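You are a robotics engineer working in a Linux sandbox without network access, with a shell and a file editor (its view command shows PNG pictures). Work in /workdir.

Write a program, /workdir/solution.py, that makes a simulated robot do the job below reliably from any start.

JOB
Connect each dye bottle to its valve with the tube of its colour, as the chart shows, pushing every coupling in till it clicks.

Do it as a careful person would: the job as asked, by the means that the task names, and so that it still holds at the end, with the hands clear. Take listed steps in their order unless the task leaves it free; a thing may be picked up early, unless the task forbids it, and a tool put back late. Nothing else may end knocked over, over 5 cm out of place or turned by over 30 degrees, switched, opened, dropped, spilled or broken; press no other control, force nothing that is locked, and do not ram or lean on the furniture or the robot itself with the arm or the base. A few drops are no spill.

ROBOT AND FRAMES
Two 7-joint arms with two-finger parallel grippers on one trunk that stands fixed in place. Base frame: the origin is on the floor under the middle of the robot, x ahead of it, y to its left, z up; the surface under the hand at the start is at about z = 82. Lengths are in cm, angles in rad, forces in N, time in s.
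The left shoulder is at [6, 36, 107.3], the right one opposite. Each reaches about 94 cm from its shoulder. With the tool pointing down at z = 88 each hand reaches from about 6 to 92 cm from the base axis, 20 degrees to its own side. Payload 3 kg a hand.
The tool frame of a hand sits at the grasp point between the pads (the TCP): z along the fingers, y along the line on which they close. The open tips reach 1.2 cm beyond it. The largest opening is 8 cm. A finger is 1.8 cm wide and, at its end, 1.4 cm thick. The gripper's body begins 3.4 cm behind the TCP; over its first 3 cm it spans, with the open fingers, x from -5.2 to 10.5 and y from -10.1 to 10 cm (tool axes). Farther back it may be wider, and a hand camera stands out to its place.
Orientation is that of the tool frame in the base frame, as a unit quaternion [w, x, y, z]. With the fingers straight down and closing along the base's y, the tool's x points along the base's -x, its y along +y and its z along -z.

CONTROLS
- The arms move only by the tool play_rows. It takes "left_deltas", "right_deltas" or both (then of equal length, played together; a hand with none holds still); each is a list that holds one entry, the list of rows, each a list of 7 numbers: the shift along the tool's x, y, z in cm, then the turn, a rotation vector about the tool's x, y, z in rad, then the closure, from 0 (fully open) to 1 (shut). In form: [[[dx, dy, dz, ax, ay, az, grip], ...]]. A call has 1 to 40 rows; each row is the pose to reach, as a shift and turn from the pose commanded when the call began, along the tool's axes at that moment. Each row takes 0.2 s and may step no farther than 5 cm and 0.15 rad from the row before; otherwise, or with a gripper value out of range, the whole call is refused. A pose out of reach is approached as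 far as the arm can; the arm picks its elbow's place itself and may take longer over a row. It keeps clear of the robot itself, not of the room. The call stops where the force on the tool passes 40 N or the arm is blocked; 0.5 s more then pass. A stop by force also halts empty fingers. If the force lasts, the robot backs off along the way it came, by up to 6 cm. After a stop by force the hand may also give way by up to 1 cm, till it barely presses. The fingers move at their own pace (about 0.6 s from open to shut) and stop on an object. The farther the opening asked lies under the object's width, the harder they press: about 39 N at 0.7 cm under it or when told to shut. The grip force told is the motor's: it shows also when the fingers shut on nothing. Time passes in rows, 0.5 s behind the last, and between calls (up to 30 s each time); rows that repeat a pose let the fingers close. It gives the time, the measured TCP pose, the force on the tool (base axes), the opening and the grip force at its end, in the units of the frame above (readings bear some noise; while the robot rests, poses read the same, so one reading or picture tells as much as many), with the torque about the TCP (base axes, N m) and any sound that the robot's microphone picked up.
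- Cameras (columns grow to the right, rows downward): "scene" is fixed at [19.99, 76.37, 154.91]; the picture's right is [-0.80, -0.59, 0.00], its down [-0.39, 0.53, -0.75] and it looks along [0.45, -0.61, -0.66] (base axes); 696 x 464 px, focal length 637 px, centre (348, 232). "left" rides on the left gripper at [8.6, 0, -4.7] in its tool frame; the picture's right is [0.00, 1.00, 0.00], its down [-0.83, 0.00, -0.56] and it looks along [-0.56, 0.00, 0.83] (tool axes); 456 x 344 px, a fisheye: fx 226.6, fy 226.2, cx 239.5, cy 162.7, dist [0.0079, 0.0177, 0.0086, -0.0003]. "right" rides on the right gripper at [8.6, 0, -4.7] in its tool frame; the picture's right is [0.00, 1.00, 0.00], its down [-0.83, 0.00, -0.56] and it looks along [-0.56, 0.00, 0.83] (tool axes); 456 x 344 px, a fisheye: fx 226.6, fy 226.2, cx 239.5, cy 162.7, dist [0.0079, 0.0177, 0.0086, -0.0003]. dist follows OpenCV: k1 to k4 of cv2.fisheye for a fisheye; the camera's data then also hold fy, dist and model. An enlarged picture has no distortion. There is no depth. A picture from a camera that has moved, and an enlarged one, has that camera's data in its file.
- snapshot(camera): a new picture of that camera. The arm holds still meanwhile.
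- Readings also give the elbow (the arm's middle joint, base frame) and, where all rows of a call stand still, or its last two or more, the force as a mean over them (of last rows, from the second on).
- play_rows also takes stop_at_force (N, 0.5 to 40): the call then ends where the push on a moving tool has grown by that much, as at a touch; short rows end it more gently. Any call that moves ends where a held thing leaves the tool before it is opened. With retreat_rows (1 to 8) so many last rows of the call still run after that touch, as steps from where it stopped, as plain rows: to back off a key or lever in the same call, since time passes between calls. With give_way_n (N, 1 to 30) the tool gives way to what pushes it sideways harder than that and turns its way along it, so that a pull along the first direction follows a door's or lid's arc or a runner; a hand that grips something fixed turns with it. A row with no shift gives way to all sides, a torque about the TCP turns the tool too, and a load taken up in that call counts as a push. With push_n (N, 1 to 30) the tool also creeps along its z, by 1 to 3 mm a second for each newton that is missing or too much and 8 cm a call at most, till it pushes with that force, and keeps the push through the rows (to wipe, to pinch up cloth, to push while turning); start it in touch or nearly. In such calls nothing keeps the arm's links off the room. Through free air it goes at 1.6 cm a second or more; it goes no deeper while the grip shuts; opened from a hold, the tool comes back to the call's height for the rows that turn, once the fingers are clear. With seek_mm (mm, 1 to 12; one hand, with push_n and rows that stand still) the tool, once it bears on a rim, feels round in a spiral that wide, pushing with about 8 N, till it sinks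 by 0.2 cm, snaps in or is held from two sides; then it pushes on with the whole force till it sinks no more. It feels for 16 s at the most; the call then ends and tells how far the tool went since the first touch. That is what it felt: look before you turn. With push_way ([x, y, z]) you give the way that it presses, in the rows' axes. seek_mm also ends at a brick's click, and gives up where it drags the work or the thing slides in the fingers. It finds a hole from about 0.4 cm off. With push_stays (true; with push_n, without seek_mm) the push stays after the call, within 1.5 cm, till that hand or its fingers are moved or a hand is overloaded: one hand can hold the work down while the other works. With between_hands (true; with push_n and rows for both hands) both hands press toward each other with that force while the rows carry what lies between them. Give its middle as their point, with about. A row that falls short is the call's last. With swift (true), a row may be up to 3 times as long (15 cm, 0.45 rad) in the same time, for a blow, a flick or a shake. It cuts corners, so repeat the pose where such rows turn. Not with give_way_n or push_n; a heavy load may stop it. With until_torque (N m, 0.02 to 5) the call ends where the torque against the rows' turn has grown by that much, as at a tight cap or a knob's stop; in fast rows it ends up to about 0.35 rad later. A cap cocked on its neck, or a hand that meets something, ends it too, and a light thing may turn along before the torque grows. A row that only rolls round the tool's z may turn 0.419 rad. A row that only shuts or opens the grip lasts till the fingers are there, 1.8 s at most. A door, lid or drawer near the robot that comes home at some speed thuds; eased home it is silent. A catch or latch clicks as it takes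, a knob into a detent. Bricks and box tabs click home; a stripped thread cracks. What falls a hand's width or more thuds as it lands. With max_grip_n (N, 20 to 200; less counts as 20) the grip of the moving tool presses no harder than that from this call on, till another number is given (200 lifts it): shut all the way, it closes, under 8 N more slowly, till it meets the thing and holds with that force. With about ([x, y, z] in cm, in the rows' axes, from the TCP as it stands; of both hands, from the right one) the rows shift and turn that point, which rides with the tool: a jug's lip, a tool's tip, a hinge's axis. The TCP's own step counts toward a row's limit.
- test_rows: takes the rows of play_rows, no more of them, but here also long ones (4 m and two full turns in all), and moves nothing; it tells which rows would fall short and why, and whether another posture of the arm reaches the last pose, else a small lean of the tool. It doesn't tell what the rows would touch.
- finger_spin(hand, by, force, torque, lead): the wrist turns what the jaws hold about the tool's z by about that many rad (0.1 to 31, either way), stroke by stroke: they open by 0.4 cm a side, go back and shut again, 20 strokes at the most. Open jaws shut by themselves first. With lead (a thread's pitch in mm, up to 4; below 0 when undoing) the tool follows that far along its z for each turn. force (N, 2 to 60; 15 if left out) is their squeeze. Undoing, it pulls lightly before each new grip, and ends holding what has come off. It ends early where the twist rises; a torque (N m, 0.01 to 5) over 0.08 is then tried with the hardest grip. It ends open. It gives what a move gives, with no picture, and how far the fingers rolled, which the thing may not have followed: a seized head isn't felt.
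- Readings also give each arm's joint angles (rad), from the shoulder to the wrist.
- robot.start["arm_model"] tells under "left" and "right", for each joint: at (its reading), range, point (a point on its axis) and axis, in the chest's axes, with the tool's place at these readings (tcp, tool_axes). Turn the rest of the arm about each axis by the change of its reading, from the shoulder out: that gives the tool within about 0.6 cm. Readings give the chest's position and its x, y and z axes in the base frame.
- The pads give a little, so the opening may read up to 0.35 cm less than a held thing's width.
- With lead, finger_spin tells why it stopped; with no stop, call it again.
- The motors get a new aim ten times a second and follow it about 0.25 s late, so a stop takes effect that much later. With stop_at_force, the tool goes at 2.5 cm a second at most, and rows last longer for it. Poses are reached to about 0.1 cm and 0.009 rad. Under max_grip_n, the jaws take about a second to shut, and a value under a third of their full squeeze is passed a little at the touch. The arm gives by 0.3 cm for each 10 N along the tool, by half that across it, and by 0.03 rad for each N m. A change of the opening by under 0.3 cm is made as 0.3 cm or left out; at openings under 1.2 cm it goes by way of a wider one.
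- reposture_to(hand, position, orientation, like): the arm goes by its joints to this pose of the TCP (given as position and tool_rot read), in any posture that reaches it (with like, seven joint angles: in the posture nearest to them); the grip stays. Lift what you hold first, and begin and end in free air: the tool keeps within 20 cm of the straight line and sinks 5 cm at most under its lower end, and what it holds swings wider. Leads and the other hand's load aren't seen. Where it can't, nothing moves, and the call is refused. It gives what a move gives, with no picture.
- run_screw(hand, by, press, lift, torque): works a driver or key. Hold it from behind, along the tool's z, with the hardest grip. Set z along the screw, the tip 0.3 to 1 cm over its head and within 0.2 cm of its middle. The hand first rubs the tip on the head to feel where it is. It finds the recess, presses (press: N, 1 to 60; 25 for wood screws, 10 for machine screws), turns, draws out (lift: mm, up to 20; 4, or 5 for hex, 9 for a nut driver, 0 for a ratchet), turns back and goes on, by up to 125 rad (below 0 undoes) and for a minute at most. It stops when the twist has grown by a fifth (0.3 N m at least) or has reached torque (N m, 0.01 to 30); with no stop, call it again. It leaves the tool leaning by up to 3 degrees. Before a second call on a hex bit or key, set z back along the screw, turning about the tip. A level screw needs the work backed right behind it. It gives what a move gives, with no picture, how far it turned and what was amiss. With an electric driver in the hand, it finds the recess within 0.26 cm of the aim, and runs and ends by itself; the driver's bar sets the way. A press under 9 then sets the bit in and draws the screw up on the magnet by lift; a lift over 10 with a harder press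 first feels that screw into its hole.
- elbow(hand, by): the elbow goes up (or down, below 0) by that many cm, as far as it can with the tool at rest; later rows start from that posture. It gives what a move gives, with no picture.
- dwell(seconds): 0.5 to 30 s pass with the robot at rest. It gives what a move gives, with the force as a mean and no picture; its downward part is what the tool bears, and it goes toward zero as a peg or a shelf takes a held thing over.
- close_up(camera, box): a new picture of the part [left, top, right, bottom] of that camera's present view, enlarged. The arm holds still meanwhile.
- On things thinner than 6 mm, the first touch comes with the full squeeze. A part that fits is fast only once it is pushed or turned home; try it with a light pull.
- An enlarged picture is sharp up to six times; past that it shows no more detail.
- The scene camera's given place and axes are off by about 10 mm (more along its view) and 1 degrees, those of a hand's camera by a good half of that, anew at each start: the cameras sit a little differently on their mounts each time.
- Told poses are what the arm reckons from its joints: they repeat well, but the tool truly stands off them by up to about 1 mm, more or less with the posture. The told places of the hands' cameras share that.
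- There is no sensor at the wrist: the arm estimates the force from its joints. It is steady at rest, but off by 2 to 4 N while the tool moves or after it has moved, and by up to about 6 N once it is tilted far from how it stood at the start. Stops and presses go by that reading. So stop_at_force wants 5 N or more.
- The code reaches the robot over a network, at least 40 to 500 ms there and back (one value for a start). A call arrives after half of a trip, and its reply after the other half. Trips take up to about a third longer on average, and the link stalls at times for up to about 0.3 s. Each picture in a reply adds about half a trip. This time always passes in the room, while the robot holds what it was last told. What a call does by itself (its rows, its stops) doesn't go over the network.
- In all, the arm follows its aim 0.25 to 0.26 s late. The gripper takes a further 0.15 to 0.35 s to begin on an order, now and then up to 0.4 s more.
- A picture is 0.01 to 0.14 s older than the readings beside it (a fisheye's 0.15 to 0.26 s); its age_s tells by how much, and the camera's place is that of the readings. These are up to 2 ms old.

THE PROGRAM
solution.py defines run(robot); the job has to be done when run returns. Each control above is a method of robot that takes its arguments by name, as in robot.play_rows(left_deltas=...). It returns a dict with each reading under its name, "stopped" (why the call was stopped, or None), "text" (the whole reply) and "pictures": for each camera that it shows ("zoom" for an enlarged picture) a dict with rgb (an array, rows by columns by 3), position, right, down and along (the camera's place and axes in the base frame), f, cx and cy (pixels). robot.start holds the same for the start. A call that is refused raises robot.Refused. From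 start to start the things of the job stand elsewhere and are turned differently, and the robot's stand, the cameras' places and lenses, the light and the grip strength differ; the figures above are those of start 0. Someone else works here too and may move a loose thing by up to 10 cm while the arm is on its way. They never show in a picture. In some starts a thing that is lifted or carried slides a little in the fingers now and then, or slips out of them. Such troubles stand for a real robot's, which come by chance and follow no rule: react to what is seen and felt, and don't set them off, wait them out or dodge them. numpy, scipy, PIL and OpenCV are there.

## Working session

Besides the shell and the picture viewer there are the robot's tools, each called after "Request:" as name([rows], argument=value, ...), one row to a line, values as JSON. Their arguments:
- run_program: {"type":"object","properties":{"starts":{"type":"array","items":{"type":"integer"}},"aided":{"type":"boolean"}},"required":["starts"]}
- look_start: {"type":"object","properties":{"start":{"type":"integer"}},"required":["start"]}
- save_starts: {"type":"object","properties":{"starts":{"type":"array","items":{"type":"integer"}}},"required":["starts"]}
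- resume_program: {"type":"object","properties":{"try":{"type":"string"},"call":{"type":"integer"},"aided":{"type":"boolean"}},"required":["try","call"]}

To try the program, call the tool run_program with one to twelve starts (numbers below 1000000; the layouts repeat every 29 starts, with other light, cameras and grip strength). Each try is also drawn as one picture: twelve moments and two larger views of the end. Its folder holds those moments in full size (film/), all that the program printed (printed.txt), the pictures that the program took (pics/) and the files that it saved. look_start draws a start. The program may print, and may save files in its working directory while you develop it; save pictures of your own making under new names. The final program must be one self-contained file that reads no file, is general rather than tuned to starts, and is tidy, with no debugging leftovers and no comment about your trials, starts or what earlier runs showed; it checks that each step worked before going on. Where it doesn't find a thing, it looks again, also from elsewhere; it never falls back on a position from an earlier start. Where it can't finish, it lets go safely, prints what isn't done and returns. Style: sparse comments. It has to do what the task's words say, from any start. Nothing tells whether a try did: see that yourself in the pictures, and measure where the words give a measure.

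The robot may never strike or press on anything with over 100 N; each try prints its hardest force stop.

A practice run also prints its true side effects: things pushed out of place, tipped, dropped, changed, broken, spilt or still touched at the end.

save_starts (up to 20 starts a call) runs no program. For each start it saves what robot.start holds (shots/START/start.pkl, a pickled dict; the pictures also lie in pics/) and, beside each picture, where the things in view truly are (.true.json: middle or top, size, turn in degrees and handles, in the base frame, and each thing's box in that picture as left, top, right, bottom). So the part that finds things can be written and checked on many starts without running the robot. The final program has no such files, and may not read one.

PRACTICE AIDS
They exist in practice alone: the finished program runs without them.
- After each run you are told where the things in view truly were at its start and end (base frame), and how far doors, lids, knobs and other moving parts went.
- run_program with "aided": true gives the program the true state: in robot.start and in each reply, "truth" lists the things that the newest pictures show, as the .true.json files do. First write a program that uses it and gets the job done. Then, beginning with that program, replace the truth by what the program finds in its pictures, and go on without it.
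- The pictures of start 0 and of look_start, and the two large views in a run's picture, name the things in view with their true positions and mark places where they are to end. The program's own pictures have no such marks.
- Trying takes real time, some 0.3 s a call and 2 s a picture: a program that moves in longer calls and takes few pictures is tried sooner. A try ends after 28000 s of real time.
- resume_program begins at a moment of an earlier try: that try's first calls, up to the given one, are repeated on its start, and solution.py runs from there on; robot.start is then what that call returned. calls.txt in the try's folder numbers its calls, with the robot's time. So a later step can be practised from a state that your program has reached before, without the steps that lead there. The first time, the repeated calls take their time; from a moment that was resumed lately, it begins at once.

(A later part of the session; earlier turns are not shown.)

```bash
cd /workdir && cat src/c_job.py
```

```text
SAFE, CARRY, HOIST = 20.0, 12.0, 44.5
VALVE_LEAN, BOTTLE_LEAN = 0.25, 0.38
OPENING = 2.7
FRONT_EDGE = 19.0
SLACK = 25.0
LANDING = -1.05
DROOP = 0.09
TRIES = 9

# Where to take hold: on a coupling's body, or on its tube with the coupling `ahead` cm farther on.
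Target = collections.namedtuple("Target", "colour middle axis ahead")
Grip = collections.namedtuple("Grip", "cost position angles opening")
Hold = collections.namedtuple("Hold", "cost hand target ground")
# What a hand holds, where it took it, and the hand's lean at which it lies level.
Held = collections.namedtuple("Held", "colour position angles level")


class Job:
    def __init__(self, robot):
        self.link = Link(robot)
        self.left, self.right = self.hands = Hand(self.link, "left"), Hand(self.link, "right")
        self.unit = self.board = self.edge = None
        self.wanted, self.plugged, self.started = [], set(), set()
        self.hints, self.misses, self.tries = {}, [], collections.Counter()
        self.lost, self.checked, self.pops = False, False, 0

    def other(self, hand):
        return self.right if hand is self.left else self.left

    def worker(self, socket):
        """The hand that can push at that socket and leave the other one room on the unit."""
        return self.left if socket % 6 < 3 else self.right

    def solids(self):
        unit = self.unit.solids(self.plugged | self.started) if self.unit else []
        return unit + ([self.board] if self.board else [])

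    def unit_for(self, hand):
        """The unit at the height at which that hand's camera sees it."""
        return Unit([*self.unit.origin[:2], hand.bench + VALVE_HEIGHT], self.unit.yaw)

    def spot(self, x, y, height):
        """A point given along the unit's x and y, at a height over the bench."""
        return self.unit.world([x, y, height - VALVE_HEIGHT])

    def anchor(self, colour):
        """Where the tube of that colour is plugged in, or None."""
        return next((self.unit.sockets[s] - 3.5 * X for s in self.plugged if self.wanted[s] == colour), None)

    def room(self, position, angles, opening=OPENING):
        points = position + hand_points(opening) @ attitude(angles).T
        return min((solid.gap(points).min() for solid in self.solids()), default=np.inf)

    # Getting about

    def travel(self, hand, position, angles, height=SAFE, **options):
        """Goes there by way of a height at which the hand passes over all that is in between."""
        hand.rise(min(height, CARRY))
        start, start_angles, angles = hand.position, hand.angles, np.array(angles, float)
        for level in np.arange(BENCH + height, BENCH + SAFE + 4, 2):
            a, b = start + max(0, level - start[2]) * Z, position + max(0, level - position[2]) * Z
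            if all(self.room(a + s * (b - a), start_angles + s * (angles - start_angles), hand.opening) > 1
                   for s in np.linspace(0, 1, 15)):
                break
        step = options.get("step", 4.0)
        if a[2] > start[2] + 1.2:
            hand.go(a, step=step, within=4)
        if b[2] > position[2] + 0.5:
            hand.go(b, angles, step=step, within=4)
        hand.go(position, angles, **options)

    def rest(self, hand):
        middle = self.unit.origin[1] if self.unit else 0
        home = np.array([44, middle + 50 * hand.side, BENCH + 29])
        if np.linalg.norm(hand.position - home) > 3:
            self.travel(hand, home, (0, 0.2, 0), height=17, within=12, opening=None if hand.held else 8)
            hand.take_posture(ELBOW_UP)
            if np.linalg.norm(hand.position - home) > 3:
                hand.go(home, (0, 0.2, 0), within=3)

    def in_reach(self, hand, x, y, height, yaw, lean):
        """That pose, or the nearest that the hand reaches, giving up yaw, lean and y in turn."""
        for shift, tilt, turn in itertools.product(range(0, 30, 2), (0, 0.2, 0.4), (0, 0.2, 0.4, 0.6)):
            pose = self.spot(x, y + shift * hand.side, height), (self.unit.yaw + yaw * (1 - turn), lean + tilt, 0)
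            if hand.reaches(*pose):
                return pose
        raise Trouble(f"the {hand.name} hand doesn't reach over the bench")

    # Learning the scene

    def find_unit(self, hand, views=()):
        stands = iter([(42, 0, 32), (48, -12 * hand.side, 36), (48, 12 * hand.side, 36), (36, 0, 40)])
        views = list(views)
        while True:
            if not views:
                stand = next(stands, None)
                if stand is None:
                    raise Trouble("the dosing unit is nowhere to be seen")
                self.travel(hand, np.array(stand) + BENCH * Z, (0, 0.2, 0), settle=2, opening=8)
                views.append(hand.look())
            unit, score = rough_unit(views.pop())
            note("rough", unit and unit.origin, score)
            if score > (0.6 if self.plugged else 0.72):
                self.unit = unit
                return

    def calibrate(self, hand):
        """Finds the camera's true mount and the unit's place from several views of the sockets."""
        views = []
        for x, y, height, yaw, lean in ((-8, 0, 20, 0, 0.75), (-2, 0, 20, 0, 0), (-7, 6, 14, -0.6, LEAN),
                                        (-6, 0, 9, 0, LEAN), (-7, -6, 14, 0.6, LEAN), (-7, 0, 15, 0, LEAN)):
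            self.travel(hand, self.spot(x, y, height), (self.unit.yaw + yaw, lean, 0), height=0, settle=2)
            views.append(hand.look())
        unit, mount, seen = fit_unit(views, self.unit, range(12), (1.5, 0.9, 0.5, 0.4))
        colours = sorted_colours(views, unit.dyes, 50)
        if len(seen) < 50 or len(set(seen)) < 12 or not colours:
            raise Trouble("the sockets are not where the unit seemed to be")
        self.unit, hand.mount, hand.bench = unit, mount, unit.bench
        self.edge = unit.origin[0] - FRONT_EDGE
        hand.white = np.median([view.white for view in views], axis=0)
        return colours

    def study_chart(self):
        for side, x, y, height in ((1, -4, 33, 24), (1, -10, 28, 28), (1, -2, 42, 22), (1, -14, 38, 30),
                                   (-1, -6, 33, 26), (-1, -14, 28, 30)):
            hand = self.left if side > 0 else self.right
            self.travel(hand, self.spot(x, side * y, height), (self.unit.yaw, 0.45, 0), settle=2, opening=8)
            colours, board = read_chart(hand.look(), hand.bench)
            if colours:
                self.board = board
                return colours
        raise Trouble("the chart can't be read")

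    def spot_tubes(self, hand):
        """Notes which tubes lie at that hand's side of the unit."""
        ground = self.survey(hand, self.spot(3, 28 * hand.side, 0))
        for colour in HUES:
            ends = [middle for middle, _, doubt in ground.couplings(colour) if doubt < 0.5]
            if ends:
                self.hints[colour] = np.mean(ends, axis=0)
        note("hints", {c: self.unit.local(p)[:2].round().tolist() for c, p in self.hints.items()})

    def learn_scene(self):
        first = [self.right.first[0]] if self.unit is None else []
        self.rest(self.left)
        self.find_unit(self.right, first)
        self.calibrate(self.right)
        self.spot_tubes(self.right)
        self.rest(self.right)
        bottles = self.calibrate(self.left)
        valves = self.study_chart()
        self.spot_tubes(self.left)
        self.wanted = valves + bottles
        note("scene", self.unit.origin, self.left.bench, self.right.bench)

    def track_unit(self, hand, socket):
        """Fits the unit to its free sockets from in front of that one, and gives those that are seen."""
        _, y, z = self.unit.places[socket]
        free = [s for s in range(12) if s not in self.plugged]
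        enough = np.clip(len(set(free) - self.started) - 1, 1, 3)
        for aside, height in ((-4.5, 12.6 + 0.8 * z), (4.5, 17.5), (-7, 20), (7, 20)):
            self.travel(hand, *self.in_reach(hand, -6, y + aside, height, 0, LEAN), height=CARRY, step=2.5, settle=2)
            view = hand.look()
            for wide in (False, True):
                guess = rough_unit(view)[0] if wide else self.unit
                guess = Unit([*guess.origin[:2], hand.bench + VALVE_HEIGHT], guess.yaw)
                unit, _, seen = fit_unit([view], guess, free, (1.8, 0.8, 0.4) if wide else (1.3, 0.4), hand.mount)
                dyes = tinted(view, unit.dyes, self.wanted[6:]).sum()
                note("track", unit.origin - self.unit.origin, np.degrees(unit.yaw), seen, len(free), dyes, wide)
                if dyes >= 2 + wide and len(seen) >= enough:
                    self.unit, self.lost = unit, False
                    return seen
        self.lost = True
        raise Trouble("the unit is not where it was")

    def refind_unit(self):
        self.rest(self.left)
        self.find_unit(self.right)
        self.track_unit(self.right, 9)

    def survey(self, hand, point, height=SAFE):
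        """A picture of the bench round a point, from above."""
        self.rest(self.other(hand))
        x, y, _ = self.unit.local(point)
        stand, angles = self.spot(np.clip(x - 3, -9, 8), y, height), (self.unit.yaw, 0.0, 0)
        for _ in range(40):
            if hand.reaches(stand, angles):
                break
            stand = stand + normed((hand.shoulder + 45 * X - stand) * [1, 1, 0])
        self.travel(hand, stand, angles, height=17, settle=2, within=3, opening=None if hand.held else 8)
        note("survey", hand.name, self.unit.local(hand.position))
        return Ground(hand.look(), self.unit_for(hand), self.solids(), self.edge)

    # Choosing a hold

    def plan_grip(self, hand, target, ground):
        """The cheapest way for that hand to take a target, or None."""
        colour, middle, axis, ahead = target
        clutter, grips = ground.clutter(colour, middle, axis), []
        radius = TUBE if ahead else RADIUS
        lean = np.clip((VALVE_LEAN if self.anchor(colour) is None else BOTTLE_LEAN) + np.arcsin(axis[2]), 0.1, 0.42)
        skews = np.radians([0, 30, -30] if ahead else [0, 12, -12, 24, -24, 36, -36, 48, -48, 60, -60])
        for skew, play in itertools.product(skews, (1.5, 0.8)):
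            yaw = wrapped(np.arctan2(axis[1], axis[0]) + skew + 0.8 * hand.side) - 0.8 * hand.side
            span = min(2 * radius + 1.8 * abs(np.sin(skew)), 3.0) / max(np.cos(skew), 0.85)
            angles, opening = np.array([yaw, lean, 0]), span + play + 0.6 * bool(ahead)
            position = grip_position(middle, radius, angles)
            if not (hand.reaches(position, angles) and hand.reaches(position + 7 * Z, angles)):
                continue
            room = self.room(position, angles, opening)
            if room > 0.35:
                swept = patch_points(middle - SETBACK * heading(yaw), heading(yaw), heading(yaw + np.pi / 2),
                                     1.2, opening / 2 + 1.5, ground.STEP)
                cost = (2 * skew ** 2 + 0.5 * max(0, 1.2 - room) + 0.05 * (play < 1)
                        + 1.5 * ground.at(clutter, swept).sum() * ground.STEP ** 2)
                grips.append(Grip(cost, position, angles, opening))
        return min(grips, key=lambda grip: grip.cost, default=None)

    def can_start(self, hand, socket):
        lean = VALVE_LEAN if socket < 6 else BOTTLE_LEAN
        return hand.reaches(self.unit.sockets[socket] + [-2, 0, 1], (self.unit.yaw, lean, 0))

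    def best_hold(self, targets, ground, hands, socket):
        """The cheapest hold on one of the (cost, target) for any of the hands, or None."""
        holds = []
        for (cost, target), hand in itertools.product(targets, hands):
            if grip := self.plan_grip(hand, target, ground):
                cost += grip.cost + 0.1 * max(0, -hand.side * target.middle[1] - 14)
                cost += 2.5 * sum(miss.colour == target.colour and np.linalg.norm(miss.middle - target.middle) < 1.5
                                  for miss in self.misses)
                if not target.ahead and hand is not self.worker(socket):
                    cost += 0.9 if self.can_start(hand, socket) else 2.0
                holds.append(Hold(cost, hand, target, ground))
        return cheapest(holds)

    def hold_on_end(self, socket, ground, hands):
        """The best hold on a free coupling in view, or else on the tube just behind it."""
        colour, ends = self.wanted[socket], []
        for middle, axis, doubt in ground.couplings(colour):
            curls = self.anchor(colour) is None and ground.lies_left(colour, middle, axis)
            ends.append((doubt + 1.5 * curls, Target(colour, middle, axis, 0)))
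            note("seen", colour, middle, axis, self.unit.local(middle), doubt, bool(curls), [g and round(float(g.cost), 2) for h in self.hands for g in [self.plan_grip(h, ends[-1][1], ground)]])
        hold = self.best_hold(ends, ground, hands, socket)
        if hold and hold.cost < 3:
            return hold
        behind = []
        for (doubt, end), (point, way) in itertools.product(ends, ground.stretches(colour)):
            ahead = np.linalg.norm(end.middle - point)
            if 3.5 < ahead < 13 and (end.middle - point) @ end.axis > 0.6 * ahead:
                way = way * np.sign(way @ (end.middle - point))
                behind.append((3.2 + 2 * doubt + 0.06 * ahead, Target(colour, point, way, ahead)))
        return cheapest([hold, self.best_hold(behind, ground, hands, socket)])

    def hold_on_tube(self, socket, ground, hand):
        """The best hold on a tube whose end is out of sight: far from where it is plugged in."""
        colour = self.wanted[socket]
        anchor, targets = self.anchor(colour), []
        for point, way in ground.stretches(colour):
            far = 0 if anchor is None else np.linalg.norm(point - anchor)
            if anchor is None or far > 10:
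                targets += [(7 - 0.1 * far, Target(colour, point, sign * way, 8)) for sign in (1, -1)]
        return self.best_hold(targets, ground, [hand], socket)

    def choose_hold(self, socket):
        """Looks for the socket's tube, first where it is thought to be."""
        colour, worker = self.wanted[socket], self.worker(socket)
        places = [self.spot(*place, 0) for place in ((0, 25), (4, -28), (-8, 6), (-8, -12), (0, 42), (10, -44))]
        places.sort(key=lambda place: np.linalg.norm(place - self.hints.get(colour, worker.shoulder)))
        holds, grounds = [], []
        for place in ([self.hints[colour]] if colour in self.hints else []) + places:
            hand = worker if worker.side * place[1] > -22 else self.other(worker)
            ground = self.survey(hand, place)
            hold = self.hold_on_end(socket, ground, self.hands)
            if hold and hold.hand is not hand:
                hand, ground = hold.hand, self.survey(hold.hand, hold.target.middle)
                hold = self.hold_on_end(socket, ground, [hand])
            if hold and hold.cost < 5:
                return hold
            holds.append(hold)
            grounds.append((ground, hand))
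< truncated lines 283-345 >
...np.array([-FRONT_EDGE, self.unit.places[socket, 1]])
        far, near = (bend + length * heading(LANDING)[:2] for length in (22, 14))
        hand.rise(7)
        hand.go(hand.position + 15 * Z, step=2.5, within=10)
        hand.go(*self.in_reach(hand, -9, self.unit.local(hand.position)[1], HOIST, 0, 0.7), step=2.5, within=10)
        hand.go(*self.in_reach(hand, *far, HOIST, LANDING, 0.7), step=2, settle=7, within=10)
        note("top", self.unit.local(hand.position), hand.angles, ends(self))
        hand.go(*self.in_reach(hand, *far, HOIST - 8, LANDING, 0.7), step=1.5, within=10)
        hand.go(*self.in_reach(hand, *near, CARRY + 0.7, LANDING, level), step=1.8, within=10)
        self.hints[hand.held.colour] = self.spot(*(bend + 17 * heading(LANDING)[:2]), 0)
        note("landed", self.unit.local(hand.position), hand.angles, ends(self))

    def let_go(self, hand):
        hand.held = None
        if hand.closure > 0.9:
            hand.grip(OPENING)
            hand.rise(max(CARRY, hand.position[2] - hand.bench + 4))

    def lay(self, hand, point, angles):
        """Puts what the hand holds down on the bench or tray under that point."""
        above = np.array([*point[:2], hand.bench + tip_depth(LEAN) + 3.2])
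        self.hints[hand.held.colour] = above - 4 * Z
        self.travel(hand, above, angles, height=CARRY, step=2.5)
        hand.move(above - 3.1 * Z, step=0.35, stop_at_force=7)
        self.let_go(hand)
        note("laid", self.unit.local(point), ends(self))

    def gauge(self, hand, socket):
        """The tip and the axis of the held coupling in the tool's frame, seen against the white block."""
        colour, level, y = hand.held.colour, (0, hand.held.level, 0), self.unit.places[socket, 1]
        between = y + (PITCH / 2 if socket % 6 == 5 else -PITCH / 2)
        hand.go(self.unit.world([-6.8, between, 9]), (self.unit.yaw, 0, 0), step=2, settle=2, within=3)
        frame = hand.axes @ attitude(level).T
        middle = hand.position - frame @ grip_position(0.05 * Z, RADIUS, level)
        view = hand.look_at(middle, 2.2)
        middle, axis, shown = fit_coupling([view], [view.silhouette(colour)], frame, middle,
                                           [0.5, 0.06, 0.25, 0.04, 0.15], ferrule=True,
                                           starts=[(0, 0, 0, 0, 0), (0, 0, -0.3, 0, 0.15), (0, 0, 0.5, 0, -0.2)])
        note("gauge", colour, middle, axis, shown, (middle - hand.position) @ frame, axis @ frame, hand.opening)
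        if shown < 0.55 or not 1.0 < hand.opening < 1.55:
            raise Trouble(f"the {colour} coupling sits badly in the fingers")
        return (middle + TO_TIP * axis - DROOP * frame[:, 2] - hand.position) @ hand.axes, axis @ hand.axes

    def aim(self, hand, socket):
        """Brings the held coupling before its socket; gives the pose at which its tip is at the mouth."""
        self.track_unit(hand, socket)
        tip, axis = self.gauge(hand, socket)
        unit = self.unit_for(hand)
        way, left = unit.axes[:, 0], unit.axes[:, 1]
        nominal = attitude((unit.yaw, hand.held.level, -0.1 * hand.side * (hand is self.worker(socket))))
        angles = angles_of(Rotation.align_vectors([way], [nominal @ axis])[0].as_matrix() @ nominal, unit.yaw)
        angles[1] = np.clip(angles[1], *((0.1, 0.47) if socket < 6 else (0.27, 0.7)))
        mouth = unit.sockets[socket] - attitude(angles) @ tip
        if socket + 6 in self.plugged:
            # The tube of the bottle above hangs in the way: come down beside it and brush it aside.
            beside = mouth - 2.2 * way + (4 if self.tries[socket] % 2 else -4) * left
            hand.go(beside + 8 * Z, angles, step=2)
            hand.go(beside + 2.2 * Z, angles, step=1.5)
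            hand.go(mouth - 2.2 * way + 2.2 * Z, angles, step=1)
        hand.go(mouth - 1.8 * way, angles, step=1.5)
        return mouth, angles

    def set_in(self, hand, socket, mouth, angles):
        """Sets the held coupling into its socket as far as it goes without force."""
        way = self.unit.axes[:, 0]

        def depth():
            return (hand.position - mouth) @ way

        hand.go(mouth - 0.5 * way, angles, step=0.5, settle=2)
        note("aim", angles, hand.held.colour, hand.position, "socket", self.unit_for(hand).sockets[socket], self.link.readings[hand.name + "_joint angles"])
        stopped = hand.move(mouth + 1.2 * way, angles, step=0.08, stop_at_force=6)
        note("in", bool(stopped), (hand.position - mouth) @ self.unit.axes, self.link.readings[hand.name + "_contact_force"], hand.held.colour, hand.position)
        if depth() < 0.35:
            hand.press(way, 7, 6)
            note("pressed", (hand.position - mouth) @ self.unit.axes, self.link.readings[hand.name + "_contact_force"], hand.held.colour, hand.position)
        if depth() < 0.35:
            hand.press(way, 8, 3, seek_mm=4)
            note("sought", (hand.position - mouth) @ self.unit.axes, hand.held.colour, hand.position)
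            if depth() > 0.3 and hand is self.worker(socket):
                # Seeking leaves the coupling cocked in the fingers: let it settle in the socket.
                hand.grip(2.0)
                hand.grip(0)
        if depth() < 0.3:
            hand.go(mouth - 2.2 * way, angles, step=0.5)
            return False
        self.started.add(socket)
        return True

    def coupling_in(self, hand, socket):
        """The coupling that sits in a socket as a target, and how deep it is in; or None and None."""
        colour, unit = self.wanted[socket], self.unit_for(hand)
        guess = unit.sockets[socket] + (1 - TO_TIP) * unit.axes[:, 0]
        view = hand.look_at(guess, 3.5)
        middle, axis, shown = fit_coupling([view], [view.tint(colour)], unit.axes, guess, [0.5, 0.2, 0.06, 0.04, 0.06])
        note("inside", socket, colour, middle, axis, shown, (middle - unit.sockets[socket]) @ unit.axes + TO_TIP * X)
        if shown < 0.5:
            return None, None
        return Target(colour, middle, axis, 0), (middle - unit.sockets[socket]) @ unit.axes[:, 0] + TO_TIP

    def regrip(self, hand, socket):
        """Takes hold of a coupling that sits loosely in its socket."""
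        self.rest(self.other(hand))
        empty = socket in self.track_unit(hand, socket)
        angles = np.array([self.unit.yaw, VALVE_LEAN if socket < 6 else BOTTLE_LEAN, -0.1 * hand.side])
        hand.go(self.unit.sockets[socket] + [-2.5, 0, 8], angles, step=2.5, settle=2, opening=5)
        target, _ = self.coupling_in(hand, socket)
        if empty or not target:
            self.started.discard(socket)
            self.hints[self.wanted[socket]] = self.spot(-5, self.unit.places[socket, 1], 0)
            raise Trouble(f"the {self.wanted[socket]} coupling is no longer in its socket")
        position, up = grip_position(target.middle, RADIUS, angles), Rotation.from_rotvec(angles[2] * X).apply(Z)
        hand.go(position + 2.4 * up, angles, step=2, settle=1, opening=OPENING)
        if hand.move(position, angles, step=0.4, stop_at_force=7):
            raise Trouble(f"the fingers don't get down to the {target.colour} coupling")
        self.close_on(hand, target._replace(axis=X), angles)
        hand.held = hand.held._replace(position=None)

    @contextlib.contextmanager
    def unit_held(self, holder, socket):
        """Presses the unit onto the bench, as near to the socket as the working hand leaves room for."""
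        y = holder.side * min(holder.side * self.unit.places[socket, 1] + 14.6, 12.3)
        touch = self.unit_for(holder).world([2.0, y, 4.72])
        angles = (self.unit.yaw - holder.side * np.pi / 2, 0.65 if abs(y) > 12 else 0.5, 0.55 * holder.side)
        holder.take_posture(ELBOW_OUT)
        self.travel(holder, touch + [-2, 4 * holder.side, 9], angles, height=17, opening=0)
        holder.go(touch + 0.8 * Z, angles, step=2)
        holder.press(-Z, 24, 9, push_stays=True)
        note("hold", holder.position - touch, self.link.readings[holder.name + "_contact_force"], self.link.readings[holder.name + "_joint angles"])
        if self.link.readings[holder.name + "_contact_force"][2] < 10:
            raise Trouble("the unit is not held down")
        yield
        holder.go(holder.position + [-0.3, 0.3 * holder.side, 1.5], step=0.5, within=4)
        holder.go(holder.position + [-2, 4 * holder.side, 8], step=2.5, within=4)
        self.rest(holder)

    def click(self, hand, socket):
        """Pushes a started coupling home and lets go, or draws it out again if it doesn't click."""
        begin, way, heard = hand.position, self.unit.axes[:, 0], len(self.link.sounds)
        for force, depth in ((26, 1.3), (32, 1.7)):
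            stopped = hand.move(begin + depth * way, step=0.06, stop_at_force=force)
            note("push", force, bool(stopped), self.link.sounds[heard:], (hand.position - begin) @ self.unit.axes, self.link.readings[hand.name + "_contact_force"], hand.held.colour, hand.position)
            if self.link.sounds[heard:][-1:] == ["snap"]:
                self.started.discard(socket)
                self.plugged.add(socket)
                return self.let_go(hand)
        hand.go(begin - 2.8 * way, step=0.3)
        self.started.discard(socket)

    # The job as a whole

    def advance(self, socket):
        """One step towards that socket: plugs its coupling in, or lays it where that can be done."""
        worker = self.worker(socket)
        self.checked = False
        if socket not in self.started and not worker.held:
            hold = self.choose_hold(socket)
            hand, ahead = hold.hand, hold.target.ahead
            note("ADVANCE", self.wanted[socket], socket, hand.name, ahead, hold.cost)
            if ahead or not self.can_start(hand, socket):
                spot = self.clear_spot(hand, socket)
                self.take(hold)
                self.lay(hand, spot - min(ahead, spot[0] - self.edge - 3) * X, (self.unit.yaw, LEAN, 0))
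                return
            self.take(hold)
            if self.anchor(hold.target.colour) is None:
                self.hoist(hand, socket)
            if hand is not worker:
                if not any(self.set_in(hand, socket, *self.aim(hand, socket)) for _ in range(2)):
                    raise Trouble(f"the {hold.target.colour} coupling doesn't find its socket")
                self.let_go(hand)
        if not worker.held:
            self.regrip(worker, socket)
        for _ in range(3):
            pose = None if socket in self.started else self.aim(worker, socket)
            with self.unit_held(self.other(worker), socket):
                if pose is None or self.set_in(worker, socket, *pose):
                    self.click(worker, socket)
            if socket in self.plugged:
                note("PLUGGED", socket, ends(self))
                return
            self.tries[socket] += 1
        raise Trouble(f"the {self.wanted[socket]} coupling doesn't click home")

    def check(self):
        """Looks at every plugged coupling; one that is gone or stands out counts as not plugged."""
        self.pops, hand, depths = self.link.sounds.count("pop"), self.right, {}
        self.rest(self.left)
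        for y in (6.3, -6.3, 12, 0, -12):
            unsure = [s for s in sorted(self.plugged - set(depths)) if abs(self.unit.places[s, 1] - y) < 7]
            if not unsure:
                continue
            self.travel(hand, *self.in_reach(hand, 2, y, 20, 0, 0), settle=2, opening=8)
            view, unit = hand.look(), self.unit_for(hand)
            for socket in unsure:
                target, depth = self.coupling_in(hand, socket)
                if target:
                    depths[socket] = depth
                elif find_bore(view, unit.sockets[socket], unit.axes, 0.6) is not None:
                    note("GONE", socket)
                    self.plugged.discard(socket)
        note("depths", {s: round(float(d), 2) for s, d in sorted(depths.items())}, "unseen", self.plugged - set(depths))
        for socket, depth in depths.items():
            if depth < np.median([SEATED, *(d for s, d in depths.items() if s // 6 == socket // 6)]) - 0.42:
                note("LOOSE", socket)
                self.plugged.discard(socket)
                self.started.add(socket)
        self.checked = True

    def recover(self, socket=None):
        """Puts down what a hand still holds and brings both hands clear."""
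        for hand in sorted(self.hands, key=lambda hand: hand.held is not None):
            with contextlib.suppress(Trouble):
                if hand.held and hand.opening > 0.12 and socket not in self.started:
                    if self.lost and hand.held.position is not None:
                        self.lay(hand, hand.held.position, hand.held.angles)
                    else:
                        self.lay(hand, self.clear_spot(hand, socket), (self.unit.yaw, LEAN, 0))
            with contextlib.suppress(Trouble):
                self.let_go(hand)
            with contextlib.suppress(Trouble):
                self.rest(hand)

    def attempt(self, step, socket=None):
        try:
            if self.lost:
                self.refind_unit()
            step() if socket is None else step(socket)
        except Trouble as trouble:
            print(f"Trying again: {trouble}")
            note("TROUBLE", str(trouble), ends(self), [self.link.readings[h.name + "_joint angles"] for h in self.hands])
            self.recover(socket)

    def todo(self):
        """The sockets still to do: tube by tube from the left, the valve before the bottle."""
        order = [s for valve in range(6) for s in (valve, self.wanted.index(self.wanted[valve], 6))]
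        return [s for s in order if s not in self.plugged]

    def work(self):
        while not self.wanted and self.tries["scene"] < 4:
            self.tries["scene"] += 1
            self.attempt(self.learn_scene)
        while self.wanted:
            socket = next((s for s in self.todo()[:len(self.todo()) - 12 + LIMIT] if self.tries[s] < TRIES), None)
            doubtful = self.link.sounds.count("pop") > self.pops or (socket is None and not self.checked)
            if doubtful and self.tries["check"] < TRIES:
                self.tries["check"] += 1
                self.attempt(self.check)
            elif socket is not None:
                self.tries[socket] += 1
                self.attempt(self.advance, socket)
            else:
                break
        self.recover()


def cheapest(holds):
    return min(filter(None, holds), key=lambda hold: hold.cost, default=None)


def run(robot):
    job = Job(robot)
    job.work()
    if not job.wanted:
        print("Not done: the unit or its chart could not be made out; no tube is connected.")
    for socket in job.todo() if job.wanted else []:
        place = f"valve {socket + 1}" if socket < 6 else "its bottle"
        print(f"Not done: the {job.wanted[socket]} tube is not connected to {place}.")
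```

```bash
cd /workdir && sed -n 278,350p src/c_job.py; cat dev/off.py dev/l.py dev/v.py dev/ins.py
```

```text
                hold = self.hold_on_end(socket, ground, [hand])
            if hold and hold.cost < 5:
                return hold
            holds.append(hold)
            grounds.append((ground, hand))
        hold = cheapest(holds + [self.hold_on_tube(socket, ground, hand) for ground, hand in grounds])
        if not hold:
            raise Trouble(f"no end of the {colour} tube is to be had")
        return hold

    def clear_spot(self, hand, socket):
        """The emptiest place near a socket where that hand and its worker get at a coupling."""
        colour, towards = self.wanted[socket], self.unit.sockets[socket]
        ground = self.survey(hand, self.spot(-8, self.unit.places[socket, 1], 0))
        clutter = np.maximum(ground.clutter(colour), ~ground.seen)
        crowding = cv2.GaussianBlur(clutter, (0, 0), sigmaX=2.8 / ground.STEP, sigmaY=2.2 / ground.STEP)
        angles, anchor, spots = (self.unit.yaw, LEAN, 0), self.anchor(colour), []
        for x, y in itertools.product(np.arange(-12, 7, 2), np.arange(-34, 35, 1.5)):
            point = self.spot(x, y, 1.7)
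            taut = 0 if anchor is None else max(0, np.linalg.norm(point - anchor) - SLACK)
            if all(taker.reaches(point + 2 * normed(point - taker.shoulder) + 4 * Z, angles)
                   for taker in (hand, self.worker(socket))):
                cost = (10 * ground.at(crowding, point[None])[0] + 0.3 * max(0, 3 - self.room(point, angles))
                        + 0.015 * np.linalg.norm(point - towards) + 0.05 * max(0, -7 - x) + 0.5 * taut)
                spots.append((cost, point))
        if not spots:
            raise Trouble(f"there is no place to lay the {colour} tube")
        note("spot", self.unit.local(min(spots, key=lambda spot: spot[0])[1]), min(spots, key=lambda spot: spot[0])[0])
        return min(spots, key=lambda spot: spot[0])[1]

    # Handling a tube

    def close_on(self, hand, target, angles):
        hand.grip(0, lift=0.05)
        note("width", hand.opening)
        if not (0.12 < hand.opening < 0.65 if target.ahead else 1.05 < hand.opening < 1.5):
            raise Trouble(f"the {target.colour} tube is not in the fingers as it should be")
        hand.held = Held(target.colour, hand.position, hand.angles, angles[1] - np.arcsin(target.axis[2]))

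    def take(self, hold):
        _, hand, target, ground = hold
        colour, grip = target.colour, self.plan_grip(hand, target, ground)
        self.misses.append(target)
        self.hints[colour] = target.middle
        self.travel(hand, grip.position + 7 * Z, grip.angles, height=CARRY + 2, settle=2, opening=5)
        if not target.ahead:
            views = [ground.view, hand.look_at(target.middle, 4.0)]
            frame = about_z(np.arctan2(target.axis[1], target.axis[0]))
            middle, axis, shown = fit_coupling(views, [view.tint(colour) for view in views], frame,
                                               target.middle, [0.4, 0.3, 0.3, 0.12, 0.1])
            note("near", colour, middle, axis, shown)
            target = Target(colour, middle, axis, 0)
            grip = self.plan_grip(hand, target, ground)
            if shown < 0.5 or grip is None:
                raise Trouble(f"the {colour} coupling is not as it seemed")
        cost, position, angles, opening = grip
        hand.go(position + 2.2 * Z, angles, step=2, settle=1, opening=opening)
        stopped = hand.move(position + 0.7 * Z, angles, step=0.5, stop_at_force=8)
        stopped = stopped or hand.move(position - (0.8 if target.ahead else 0.4) * Z, angles, step=0.15, stop_at_force=7)
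        note("touch", hand.name, target.ahead, cost, angles, opening, bool(stopped), hand.position - position, self.link.readings[hand.name + "_joint angles"])
        if hand.position[2] > position[2] + 0.62:
            raise Trouble(f"the fingers don't get down to the {colour} tube")
        self.close_on(hand, target, angles)
        self.misses.pop()

    def hoist(self, hand, socket):
        """Lifts a loose tube clear of the others and lays its far end out to the right of the socket."""
        level, bend = hand.held.level, np.array([-FRONT_EDGE, self.unit.places[socket, 1]])
        far, near = (bend + length * heading(LANDING)[:2] for length in (22, 14))
        hand.rise(7)
        hand.go(hand.position + 15 * Z, step=2.5, within=10)
        hand.go(*self.in_reach(hand, -9, self.unit.local(hand.position)[1], HOIST, 0, 0.7), step=2.5, within=10)
        hand.go(*self.in_reach(hand, *far, HOIST, LANDING, 0.7), step=2, settle=7, within=10)
import sys,pickle,time,glob,re,ast,os,types
sys.path.insert(0,'/workdir/dev')
from mont import mont
exec(''.join(open(f'/workdir/src/{n}.py').read() for n in ('a_vision','b_robot','c_job')))
np.set_printoptions(suppress=True,linewidth=200,precision=2)
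def note(*a): print(*a)
def ends(j): return ''
def pk(r,n): return pickle.load(open(f'/workdir/runs/{r}/p{n:03d}.pkl','rb'))
def job_of(r):
    """a Job calibrated from the run's first pictures"""
    f=f'/tmp/job_{r}.pkl'; st=int(r.split('start')[1])%29
    j=Job(types.SimpleNamespace(start=pickle.load(open(f'/workdir/shots/{st}/start.pkl','rb'))))
    if os.path.exists(f): C=pickle.load(open(f,'rb'))
    else:
        C={}; pics={'left':[],'right':[]}; n=1
        while len(pics['left'])<7:
            (k,p),=pk(r,n)['pictures'].items(); pics[k].append(p); n+=1
        if int(r[:3])>=21: pics['right']=pics['right'][:-1]
        u=rough_unit(View(pics['right'][-6]))[0]
        for h,ps in (('right',pics['right'][-6:]),('left',pics['left'][:6])):
            vs=[View(p) for p in ps]; u,m,seen=fit_unit(vs,u,range(12),(1.5,.9,.5,.4)); C[h]=(m,u.bench,np.median([v.white for v in vs],axis=0))
        C['unit']=(u.origin,u.yaw); C['chart']=pics['left'][6]; pickle.dump(C,open(f,'wb'))
    j.unit=Unit(*C['unit'])
    for h in j.hands: h.mount,h.bench,h.white=C[h.name]
    c,j.board=read_chart(View(C['chart'],j.left.mount,j.left.white),j.left.bench); j.wanted=c+['red','yellow','blue','green','orange','purple']; j.edge=j.unit.origin[0]-FRONT_EDGE
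    return j
def view_of(j,r,n,hand=None):
    d=pk(r,n); (k,p),=d['pictures'].items(); j.link.readings.update(d)
    h=min(j.hands,key=lambda h:np.linalg.norm(h.position-p['position'])); return View(p,h.mount,h.white),h
def ground_of(j,r,n):
    v,h=view_of(j,r,n); return Ground(v,j.unit_for(h),j.solids(),j.edge),h
def draw(g,colour,extra=()):
    im=np.ascontiguousarray((np.clip(lookup(g.view.image,g.pixels),0,1.15)*220*(0.4+0.6*g.seen[...,None])).astype(np.uint8)[...,::-1])
    c=g.clutter(colour); im[(c>0)]=im[c>0]//2+np.array([100,0,100],np.uint8)
    cell=lambda q:tuple(np.round((q[1::-1]-g.points[0,0,1::-1])/g.STEP).astype(int).tolist())
    for p,a in g.stretches(colour): cv2.line(im,cell(p-.5*a),cell(p+.5*a),(0,0,0),1)
    for p,a,s in g.couplings(colour): cv2.arrowedLine(im,cell(p),cell(p+4*a),(255,255,0),1)
    for p in extra: cv2.circle(im,cell(p),5,(0,255,0),1)
    return np.ascontiguousarray(im[::-1,::-1])
import sys,re
# l.py RUN keep-pattern [from call] [to call] [width]
run,keep=sys.argv[1],sys.argv[2]; lo,hi,w=(list(map(int,sys.argv[3:]))+[0,9999,170][len(sys.argv)-3:])
for l in open(f'/workdir/runs/{run}/log.txt'):
    l=l.rstrip(); n=int(re.match(r'#(\d+)',l).group(1)) if l.startswith('#') else lo
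    l=re.sub(r' stops so far: \d+(, the hardest at \d+ N)?','',l)
    if re.search(r'reply [lr]$',l) or not lo<=n<=hi or not re.search(keep,l): continue
    l=re.sub(r' (blu|ora|red|yel|gre|pur)\([-0-9]+,-?([2-5]\d|1[5-9]),1.[123],-?\d+\)','',l) if 'landed' not in l and 'laid' not in l else l
    for a,b in ((r'stopped in row \d+ \((left|right) hand\):',''),(r'the (left|right) tool went since the first touch','went'),('it sank and bears again, or is held from two sides','sank'),(', ',','),(r'\.0\b',''),(r'\(the readings.*',''),(r'; the commanded.*',''),(' +',' '),(r'\b0\.','.'),(r'-0\b(?!\.)','0')): l=re.sub(a,b,l)
    print(l[:w])
import sys,pickle,numpy as np,cv2
sys.path.insert(0,'/workdir/dev')
from mont import mont
import glob
if __name__=='__main__':
    run=glob.glob('/workdir/runs/'+sys.argv[1]+'*')[0] if '_' not in sys.argv[1] else '/workdir/runs/'+sys.argv[1]
    ims=[]
    for n in sys.argv[3:]:
        d=pickle.load(open(f'{run}/p{int(n):03d}.pkl','rb')); k,p=list(d['pictures'].items())[0]
        im=np.ascontiguousarray(p['rgb'][:,:,::-1] if k=='scene' else p['rgb'][::-1,::-1,::-1]); cv2.putText(im,n,(3,18),0,.6,(0,255,255),2); ims.append(im)
    mont(ims,'/workdir/pics/m.png',int(sys.argv[2]),456)
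import re,sys,glob,ast,numpy as np
def L(s): return [ast.literal_eval(x) for x in re.findall(r'\[[-0-9., ]+\]',s)]
f=lambda v:' '.join('%5.2f'%x for x in v).replace('0.','.')
for r in sorted(glob.glob(f'/workdir/runs/{sys.argv[1]}*')):
    print(r.split('/')[-1]); row=''
    for l in open(r+'/log.txt'):
        m=re.match(r'#(\d+) p\d+ t(\d+) (\S+) ?(.*)',l)
        if not m: continue
        n,t,tag,rest=m.groups(); v=L(rest); tr=re.search(r'TRUE \(\[.*?\], (\S+), (\S+)\)',rest); pit=f'p{tr.group(2)}' if tr else ''
        if tag=='aim':
            if row: print(row)
            row=f' #{n:>3} {re.search("[a-z]{3}",rest).group()} {"B" if v[2][2]>88 else "V"} l{v[0][1]:.2f} j6 {v[3][5]:.1f}'; t0=int(t)
        elif tag=='inside' and False: pass
        elif tag=='in': row+=f' in{f(v[0])} {pit}'
        elif tag=='pressed': row+=f' pr{f(v[0][:1])}'; t0=int(t)
        elif tag=='sought': row+=f' sk{f(v[0])} {int(t)-t0}s {pit}'
        elif tag=='push': row+=f' {"SNAP" if "snap" in rest else "no"}{f(v[-4 if tr else -3][:1])}{pit}'
        elif tag in('PLUGGED','TROUBLE'): print(row,tag[0],rest[:2] if tag[0]=='P' else rest[:40]); row=''
```

```bash
cd /workdir && for s in 29 50 53 55; do grep -E "depths|LOOSE|GONE" runs/023_start$s/log.txt; done; python dev/ins.py 023 | head -120; nproc; free -g
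```

```text
#722 p100 t1587 depths {0: 1.46, 1: 1.43, 2: 1.44, 3: 1.42, 4: 1.41, 5: 1.39, 6: 1.43, 7: 1.41, 8: 1.46, 9: 1.39, 10: 1.36, 11: 1.35} unseen set()
#758 p101 t1555 depths {0: 0.92, 1: 1.04, 2: 1.19, 3: 1.14, 4: 1.49, 5: 1.63, 6: 0.81, 7: 0.92, 8: 1.16, 9: 1.17, 10: 1.41, 11: 1.5} unseen set()
#566 p86 t1166 depths {0: 1.59, 1: 1.52, 2: 1.5, 3: 1.32, 4: 1.44, 5: 1.29, 6: 1.53, 7: 1.43, 8: 1.43, 9: 1.31, 10: 1.2, 11: 1.26} unseen set()
#689 p100 t1448 depths {0: 1.47, 1: 1.46, 2: 1.48, 3: 1.41, 4: 1.42, 5: 1.42, 6: 1.41, 7: 1.38, 8: 1.37, 9: 1.28, 10: 1.43, 11: 1.31} unseen set()
023_start29
 # 62 yel V l0.23 j6 0.2 in .15  .03  .01 p0 pr .27 sk .71 -.01  .09 9s p1 SNAP .57p0 P 0 
 # 99 yel B l0.35 j6 0.3 in-.05  .06  .06 p1 pr .21 sk .59  .01  .08 6s p1 no .50p-3 no .85p-3
 #126 yel B l0.28 j6 0.4 in-.04  .02 -.01 p1 pr .27 sk .82  .04  .04 8s p-1 SNAP .76p-1 T the left hand can't be lifted: stopped i
 #170 gre V l0.23 j6 0.7 in .25  .03 -.00 p0 pr .34 sk .93  .14 -.07 9s p-1 SNAP .60p-1 P 1 
 #225 gre B l0.32 j6 0.4 in .10  .04  .03 p0 pr .45 SNAP .68p0 P 9 
 #259 red V l0.18 j6 0.5 in .07  .02  .04 p1 pr .36 no 1.27p-18 no 1.75p-18
 #300 red V l0.10 j6 0.5 in .01 -.04 -.00 p-9 pr .05 sk .05 -.00 -.01 7s p-9
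 #321 red V l0.10 j6 0.5 in-.11  .07 -.02 p-9 pr-.08 sk-.07  .14  .02 6s p-9 T the red coupling doesn't click home blu(
 #370 red V l0.18 j6 0.3 in .15  .09  .03 p1 pr .31 sk .72  .18  .05 8s p1 SNAP .60p-1 P 2 
 #407 red B l0.32 j6 0.3 in .02  .02  .05 p0 pr .27 sk .70  .08  .23 8s p3 SNAP .82p-1 P 6 
 T the fingers don't get down to the purple
 #467 pur V l0.23 j6 0.4 in .01  .02  .10  pr .16 sk .62 -.07  .30 9s  SNAP .58 P 3 
 #504 pur B l0.40 j6 0.2 in .38 -.01 -.01  SNAP .83 P 11
 #541 blu V l0.26 j6 0.4 in-.20  .04 -.04 p1 pr .08 sk 1.06 -.08  .20 17s p3 SNAP .63p1 P 4 
 #596 blu B l0.36 j6 0.4 in .11  .05  .06 p0 pr .23 sk .58 -.00  .07 10s p1 SNAP .62p-1 P 8 
 #636 ora V l0.12 j6 0.7 in-.07 -.03  .03 p1 pr-.03 sk .53  .09  .13 3s p1 SNAP .60p0 P 5 
 #691 ora B l0.38 j6 0.5 in-.03  .01  .03 p1 pr .16 sk .54 -.03 -.22 9s p-4 SNAP .59p-3 P 10
023_start31
 # 64 yel V l0.27 j6 0.4 in .17  .02 -.01 p1 pr .34 sk .81  .04  .02 9s p1 SNAP .56p0 P 0 
 #101 yel B l0.30 j6 0.7 in .05  .03  .01 p1 pr .27 sk .71 -.04  .02 6s p1 no .56p-4 no .97p-4
 #128 yel B l0.27 j6 0.7 in .11  .07 -.02 p-3 pr .16 sk .60  .12 -.03 8s p-3 SNAP .73p-3 P 7 
 #170 gre V l0.20 j6 0.7 in .08  .04  .00 p1 pr .28 sk .68  .11 -.11 6s p-1 SNAP .64p0 P 1 
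 #224 gre B l0.30 j6 0.4 in .27  .08  .01 p0 pr .38 SNAP .89p0 P 9 
 #258 red V l0.20 j6 0.8 in .52  .02 -.01 p1 no .23p3 SNAP .94p0 P 2 
 T the right hand can't be lifted: stopped 
 T the right hand was stopped: stopped in r
 T the red coupling is not as it seemed blu
 T the red coupling is not as it seemed blu
 T the red coupling is not as it seemed blu
 T the fingers don't get down to the red tu
023_start33
 # 63 yel V l0.11 j6 0.8 in-.52  .02  .05 p-5 pr-.51 sk-.18  .04  .05 6s p-6
 # 85 yel V l0.10 j6 0.8 in-.56 -.03  .02 p-6 pr-.55 sk .04  .18  .08 7s p-5
 #107 yel V l0.10 j6 0.8 in-.44 -.02 -.02 p-6 pr-.39 sk-.04  .09  .03 8s p-7 T the yellow coupling doesn't click home b
 T the yellow coupling is not as it seemed 
 T the yellow coupling is not as it seemed 
 T the yellow coupling is not as it seemed 
 T the yellow coupling is not as it seemed 
 T the yellow coupling is not as it seemed 
023_start34
 # 61 yel V l0.29 j6 0.0 in-.00  .07 -.08 p-3 pr .12 sk .56  .14 -.14 8s p-5 no .29p-5 no .86p-6
 # 87 yel V l0.19 j6 0.1 in .05  .07 -.05 p0 pr .20 sk .54  .14 -.03 7s p-1 SNAP .58p-1 P 0 
 #123 yel B l0.32 j6 0.3 in .21  .03 -.03 p0 pr .34 sk .71  .15 -.05 7s p-1 no .31p-4 no 1.32p-5
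 #148 yel B l0.27 j6 0.3 in-.04 -.01  .04 p-1 pr .14 sk .62  .03  .02 6s p-2 no .20p-3 no .72p-4
 #173 yel B l0.27 j6 0.3 in .02  .08 -.00 p-6 pr .18 sk .53  .12  .05 13s p-6 no .14p-6 no .70p-5 T the yellow coupling doesn't click home b
 #221 yel B l0.38 j6 0.2 in-.03  .02  .01 p0 pr .06 sk .49 -.04  .00 9s p1 no .30p-3 no .80p-3
 #246 yel B l0.32 j6 0.2 in-.20 -.00 -.09 p0 pr .04 sk .59  .00  .01 9s p0 SNAP .57p-1 P 7 
 T the green tube is not in the fingers as 
 T the fingers don't get down to the green 
 #312 gre V l0.23 j6 0.6 in .12  .04 -.03 p-1 pr .18 sk 1.13  .45 -.10 16s p-3 SNAP .64p-2 P 1 
 #367 gre B l0.33 j6 0.4 in .05  .10  .02 p1 pr .25 sk .78  .06  .41 17s p6 no 1.34p-11 no 1.82p-13 T the green coupling sits badly in the fin
 T the green coupling is not as it seemed b
 T the green coupling is not as it seemed b
023_start42
 # 63 yel V l0.21 j6 0.1 in .11  .09 -.01 p0 pr .33 sk .85  .18  .02 7s p0 SNAP .59p-2 P 0 
 # 99 yel B l0.36 j6 0.2 in-.03  .05 -.03 p1 pr .13 sk .59  .12 -.06 8s p0 no .36p-4 no .62p-4
 #124 yel B l0.28 j6 0.3 in-.13  .03  .02 p0 pr-.02 sk .48  .04  .03 5s p0 no .31p-3 no .60p-4
 #149 yel B l0.27 j6 0.3 in .16  .06  .00 p-4 pr .20 sk .50  .00  .04 9s p-4 no .29p-4 no .69p-5 T the yellow coupling doesn't click home b
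 #197 yel B l0.39 j6 0.1 in .06  .04 -.04 p0 pr .16 sk .55 -.05 -.10 9s p0 no .36p-2 SNAP .69p-3 P 7 
 #238 gre V l0.20 j6 0.6 in .34  .01 -.14 p0 pr .65 SNAP .69p0 P 1 
 #292 gre B l0.36 j6 0.3 in .03 -.03 -.06 p0 pr .23 sk .61 -.14  .12 9s p2 no .54p-5 no 1.64p-4
 #319 gre B l0.31 j6 0.4 in-.02 -.04  .01 p0 pr .27 sk .66 -.11  .31 8s p5 no 1.27p-9 no 1.41p-9 T the green coupling sits badly in the fin
 T the fingers don't get down to the green 
 T the fingers don't get down to the green 
 T the fingers don't get down to the green 
 #466 gre B l0.34 j6 0.4 in .06 -.01  .03 p0 pr .18 sk .65 -.09  .16 9s p2 SNAP .63p-1 P 9 
 #509 red V l0.20 j6 0.2 in .04  .04  .01 p0 pr .08 sk .62  .12 -.09 8s p-2 SNAP .59p-3 P 2 
 #546 red B l0.30 j6 0.2 in-.03 -.04 -.03 p1 pr .16 sk .76  .11  .13 10s p3 no .32p-4 no .44p-3
 #571 red B l0.27 j6 0.2 in .19  .07 -.04 p-4 pr .23 sk .61  .06 -.01 6s p-3 no .32p-5 no .69p-5
 #596 red B l0.27 j6 0.2 in-.07  .03  .03 p-6 pr-.04 sk .47  .02  .08 10s p-6 no .34p-4 no 1.01p-4 T the red coupling doesn't click home blu(
023_start47
 # 64 yel V l0.25 j6 0.5 in .25 -.03  .04 p1 pr .39 SNAP .85p1 P 0 
 # 98 yel B l0.35 j6 0.7 in .16  .01 -.00 p1 pr .26 sk .79  .04  .32 17s p6 no .97p2 no 1.45p-2
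 #125 yel B l0.34 j6 0.8 in .06  .01  .04 p0 pr .17 sk .95  .06  .49 11s p-5 no 1.35p-5 no 1.62p-5 T the yellow coupling sits badly in the fi
 T the yellow coupling is not as it seemed 
 T the yellow coupling is not as it seemed 
 T the yellow coupling is not as it seemed 
 T the yellow coupling is not as it seemed 
 T the yellow coupling is not as it seemed 
023_start49
 # 63 yel V l0.20 j6 0.4 in .32  .02 -.02 p1 pr .46 SNAP .88p1 P 0 
 # 97 yel B l0.39 j6 0.4 in .23  .04 -.01 p1 pr .35 SNAP .99p0 P 7 
 #135 gre V l0.24 j6 0.9 in .05  .01  .01 p0 pr .37 SNAP .74p0 P 1 
 #188 gre B l0.39 j6 0.4 in .05  .06 -.09 p0 pr .40 SNAP .81p0 P 9 
 #221 red V l0.24 j6 0.8 in .33  .03 -.01 p0 pr .57 SNAP .70p0 P 2 
 #273 red B l0.36 j6 0.5 in .10  .02 -.02 p1 pr .27 sk .65  .00  .04 8s p0 SNAP .73p-2 P 6 
 #320 pur V l0.19 j6 0.6 in .19 -.01  .01  pr .53 SNAP .70 P 3 
 #353 pur B l0.38 j6 0.4 in-.09  .10 -.02  pr .23 sk .68  .11  .22 17s  no .33 no 1.04
 #380 pur B l0.31 j6 0.5 in .20  .02 -.05  pr .36 SNAP .90 P 11
 #415 blu V l0.23 j6 0.7 in .29  .01 -.06 p1 pr .42 T the unit is not where it was blu(-22,65,
 T the unit is not where it was blu(18,95,-
 T the unit is not where it was blu(18,95,-
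 T the unit is not where it was blu(18,95,-
 T the unit is not where it was blu(18,95,-
 T the unit is not where it was blu(18,95,-
023_start50
 # 64 yel V l0.26 j6 0.1 in-.22  .01  .03 p0 pr .06 sk .45  .10 -.01 7s p-2 no .49p-2 SNAP .82p-2 P 0 
 #101 yel B l0.36 j6 0.3 in-.14  .01  .05 p0 pr .18 sk .62 -.04 -.02 8s p-1 no .57p-3 no 1.12p-2
 #127 yel B l0.29 j6 0.4 in-.22  .02  .04 p0 pr .04 sk .50  .06  .03 9s p-1 no .21p-4 no .98p-3
 #153 yel B l0.27 j6 0.4 in-.21  .03  .07 p-3 pr-.19 sk .33  .15  .08 2s p-3 T the yellow coupling doesn't click home b
 #199 yel B l0.34 j6 0.3 in-.32 -.01  .02 p0 pr-.12 sk .44  .20  .09 2s p1 no .39p-2 SNAP 1.00p-3 P 7 
 #240 gre V l0.24 j6 0.8 in .13  .04  .02 p0 pr .21 sk .83  .15  .26 16s p3 SNAP .74p0 P 1 
 #295 gre B l0.35 j6 0.5 in .12 -.01  .03 p1 pr .27 sk .70 -.08  .16 9s p3 SNAP .60p-3 P 9 
 #332 red V l0.23 j6 0.6 in .15 -.01  .01 p0 pr .25 sk .80 -.03  .22 10s p3 no .64p2 SNAP 1.57p0 T the left hand can't be lifted: stopped i
 T the red tube is not in the fingers as it
 #406 red B l0.37 j6 0.3 in-.28  .07  .06 p0 pr .00 sk .44  .21  .07 8s p0 no .44p-4 no .84p-3
 #431 red B l0.28 j6 0.4 in-.15  .04  .03 p-1 pr-.13 sk .48  .12  .12 3s p0 SNAP .59p-1 T the left hand can't be lifted: stopped i
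 #481 pur V l0.20 j6 0.4 in .12 -.01  .00  pr .20 sk .63 -.06  .21 8s  no .23 SNAP .73 P 3 
 #520 pur B l0.34 j6 0.3 in-.10  .01  .06  pr .02 sk .64 -.21 -.02 2s  no .31 no 1.33
 #546 pur B l0.27 j6 0.4 in .13  .01  .01  pr .42 SNAP .75 P 11
 #581 blu V l0.22 j6 0.5 in-.13  .02  .00 p1 pr-.10 sk .50  .13  .07 4s p0 SNAP .64p0 P 4 
 #637 blu B l0.36 j6 0.4 in-.18  .04  .03 p0 pr-.14 sk .49  .17  .10 3s p1 SNAP .58p-1 P 8 
 #676 ora V l0.22 j6 0.6 in-.01 -.11  .06 p0 pr .32 sk 1.25 -.65  .19 15s p1 SNAP .65p0 P 5 
 #728 ora B l0.36 j6 0.4 in .10  .04  .02 p1 pr .25 sk .66 -.03  .17 9s p3 SNAP .63p0 P 10
023_start53
 # 63 yel V l0.28 j6 0.2 in .17  .06 -.00 p0 pr .48 SNAP .70p0 P 0 
 # 96 yel B l0.38 j6 0.3 in .15  .03 -.04 p0 pr .45 SNAP .73p0 P 7 
 #134 gre V l0.26 j6 0.3 in .09  .01 -.04 p0 pr .19 sk .77  .05  .15 12s p2 SNAP .64p0 P 1 
 #188 gre B l0.35 j6 0.3 in .05 -.04 -.04 p1 pr .18 sk .53 -.10  .01 9s p1 SNAP .73p-2 P 9 
2
               total        used        free      shared  buff/cache   available
Mem:               3           0           3           0           0           3
Swap:              0           0           0
```

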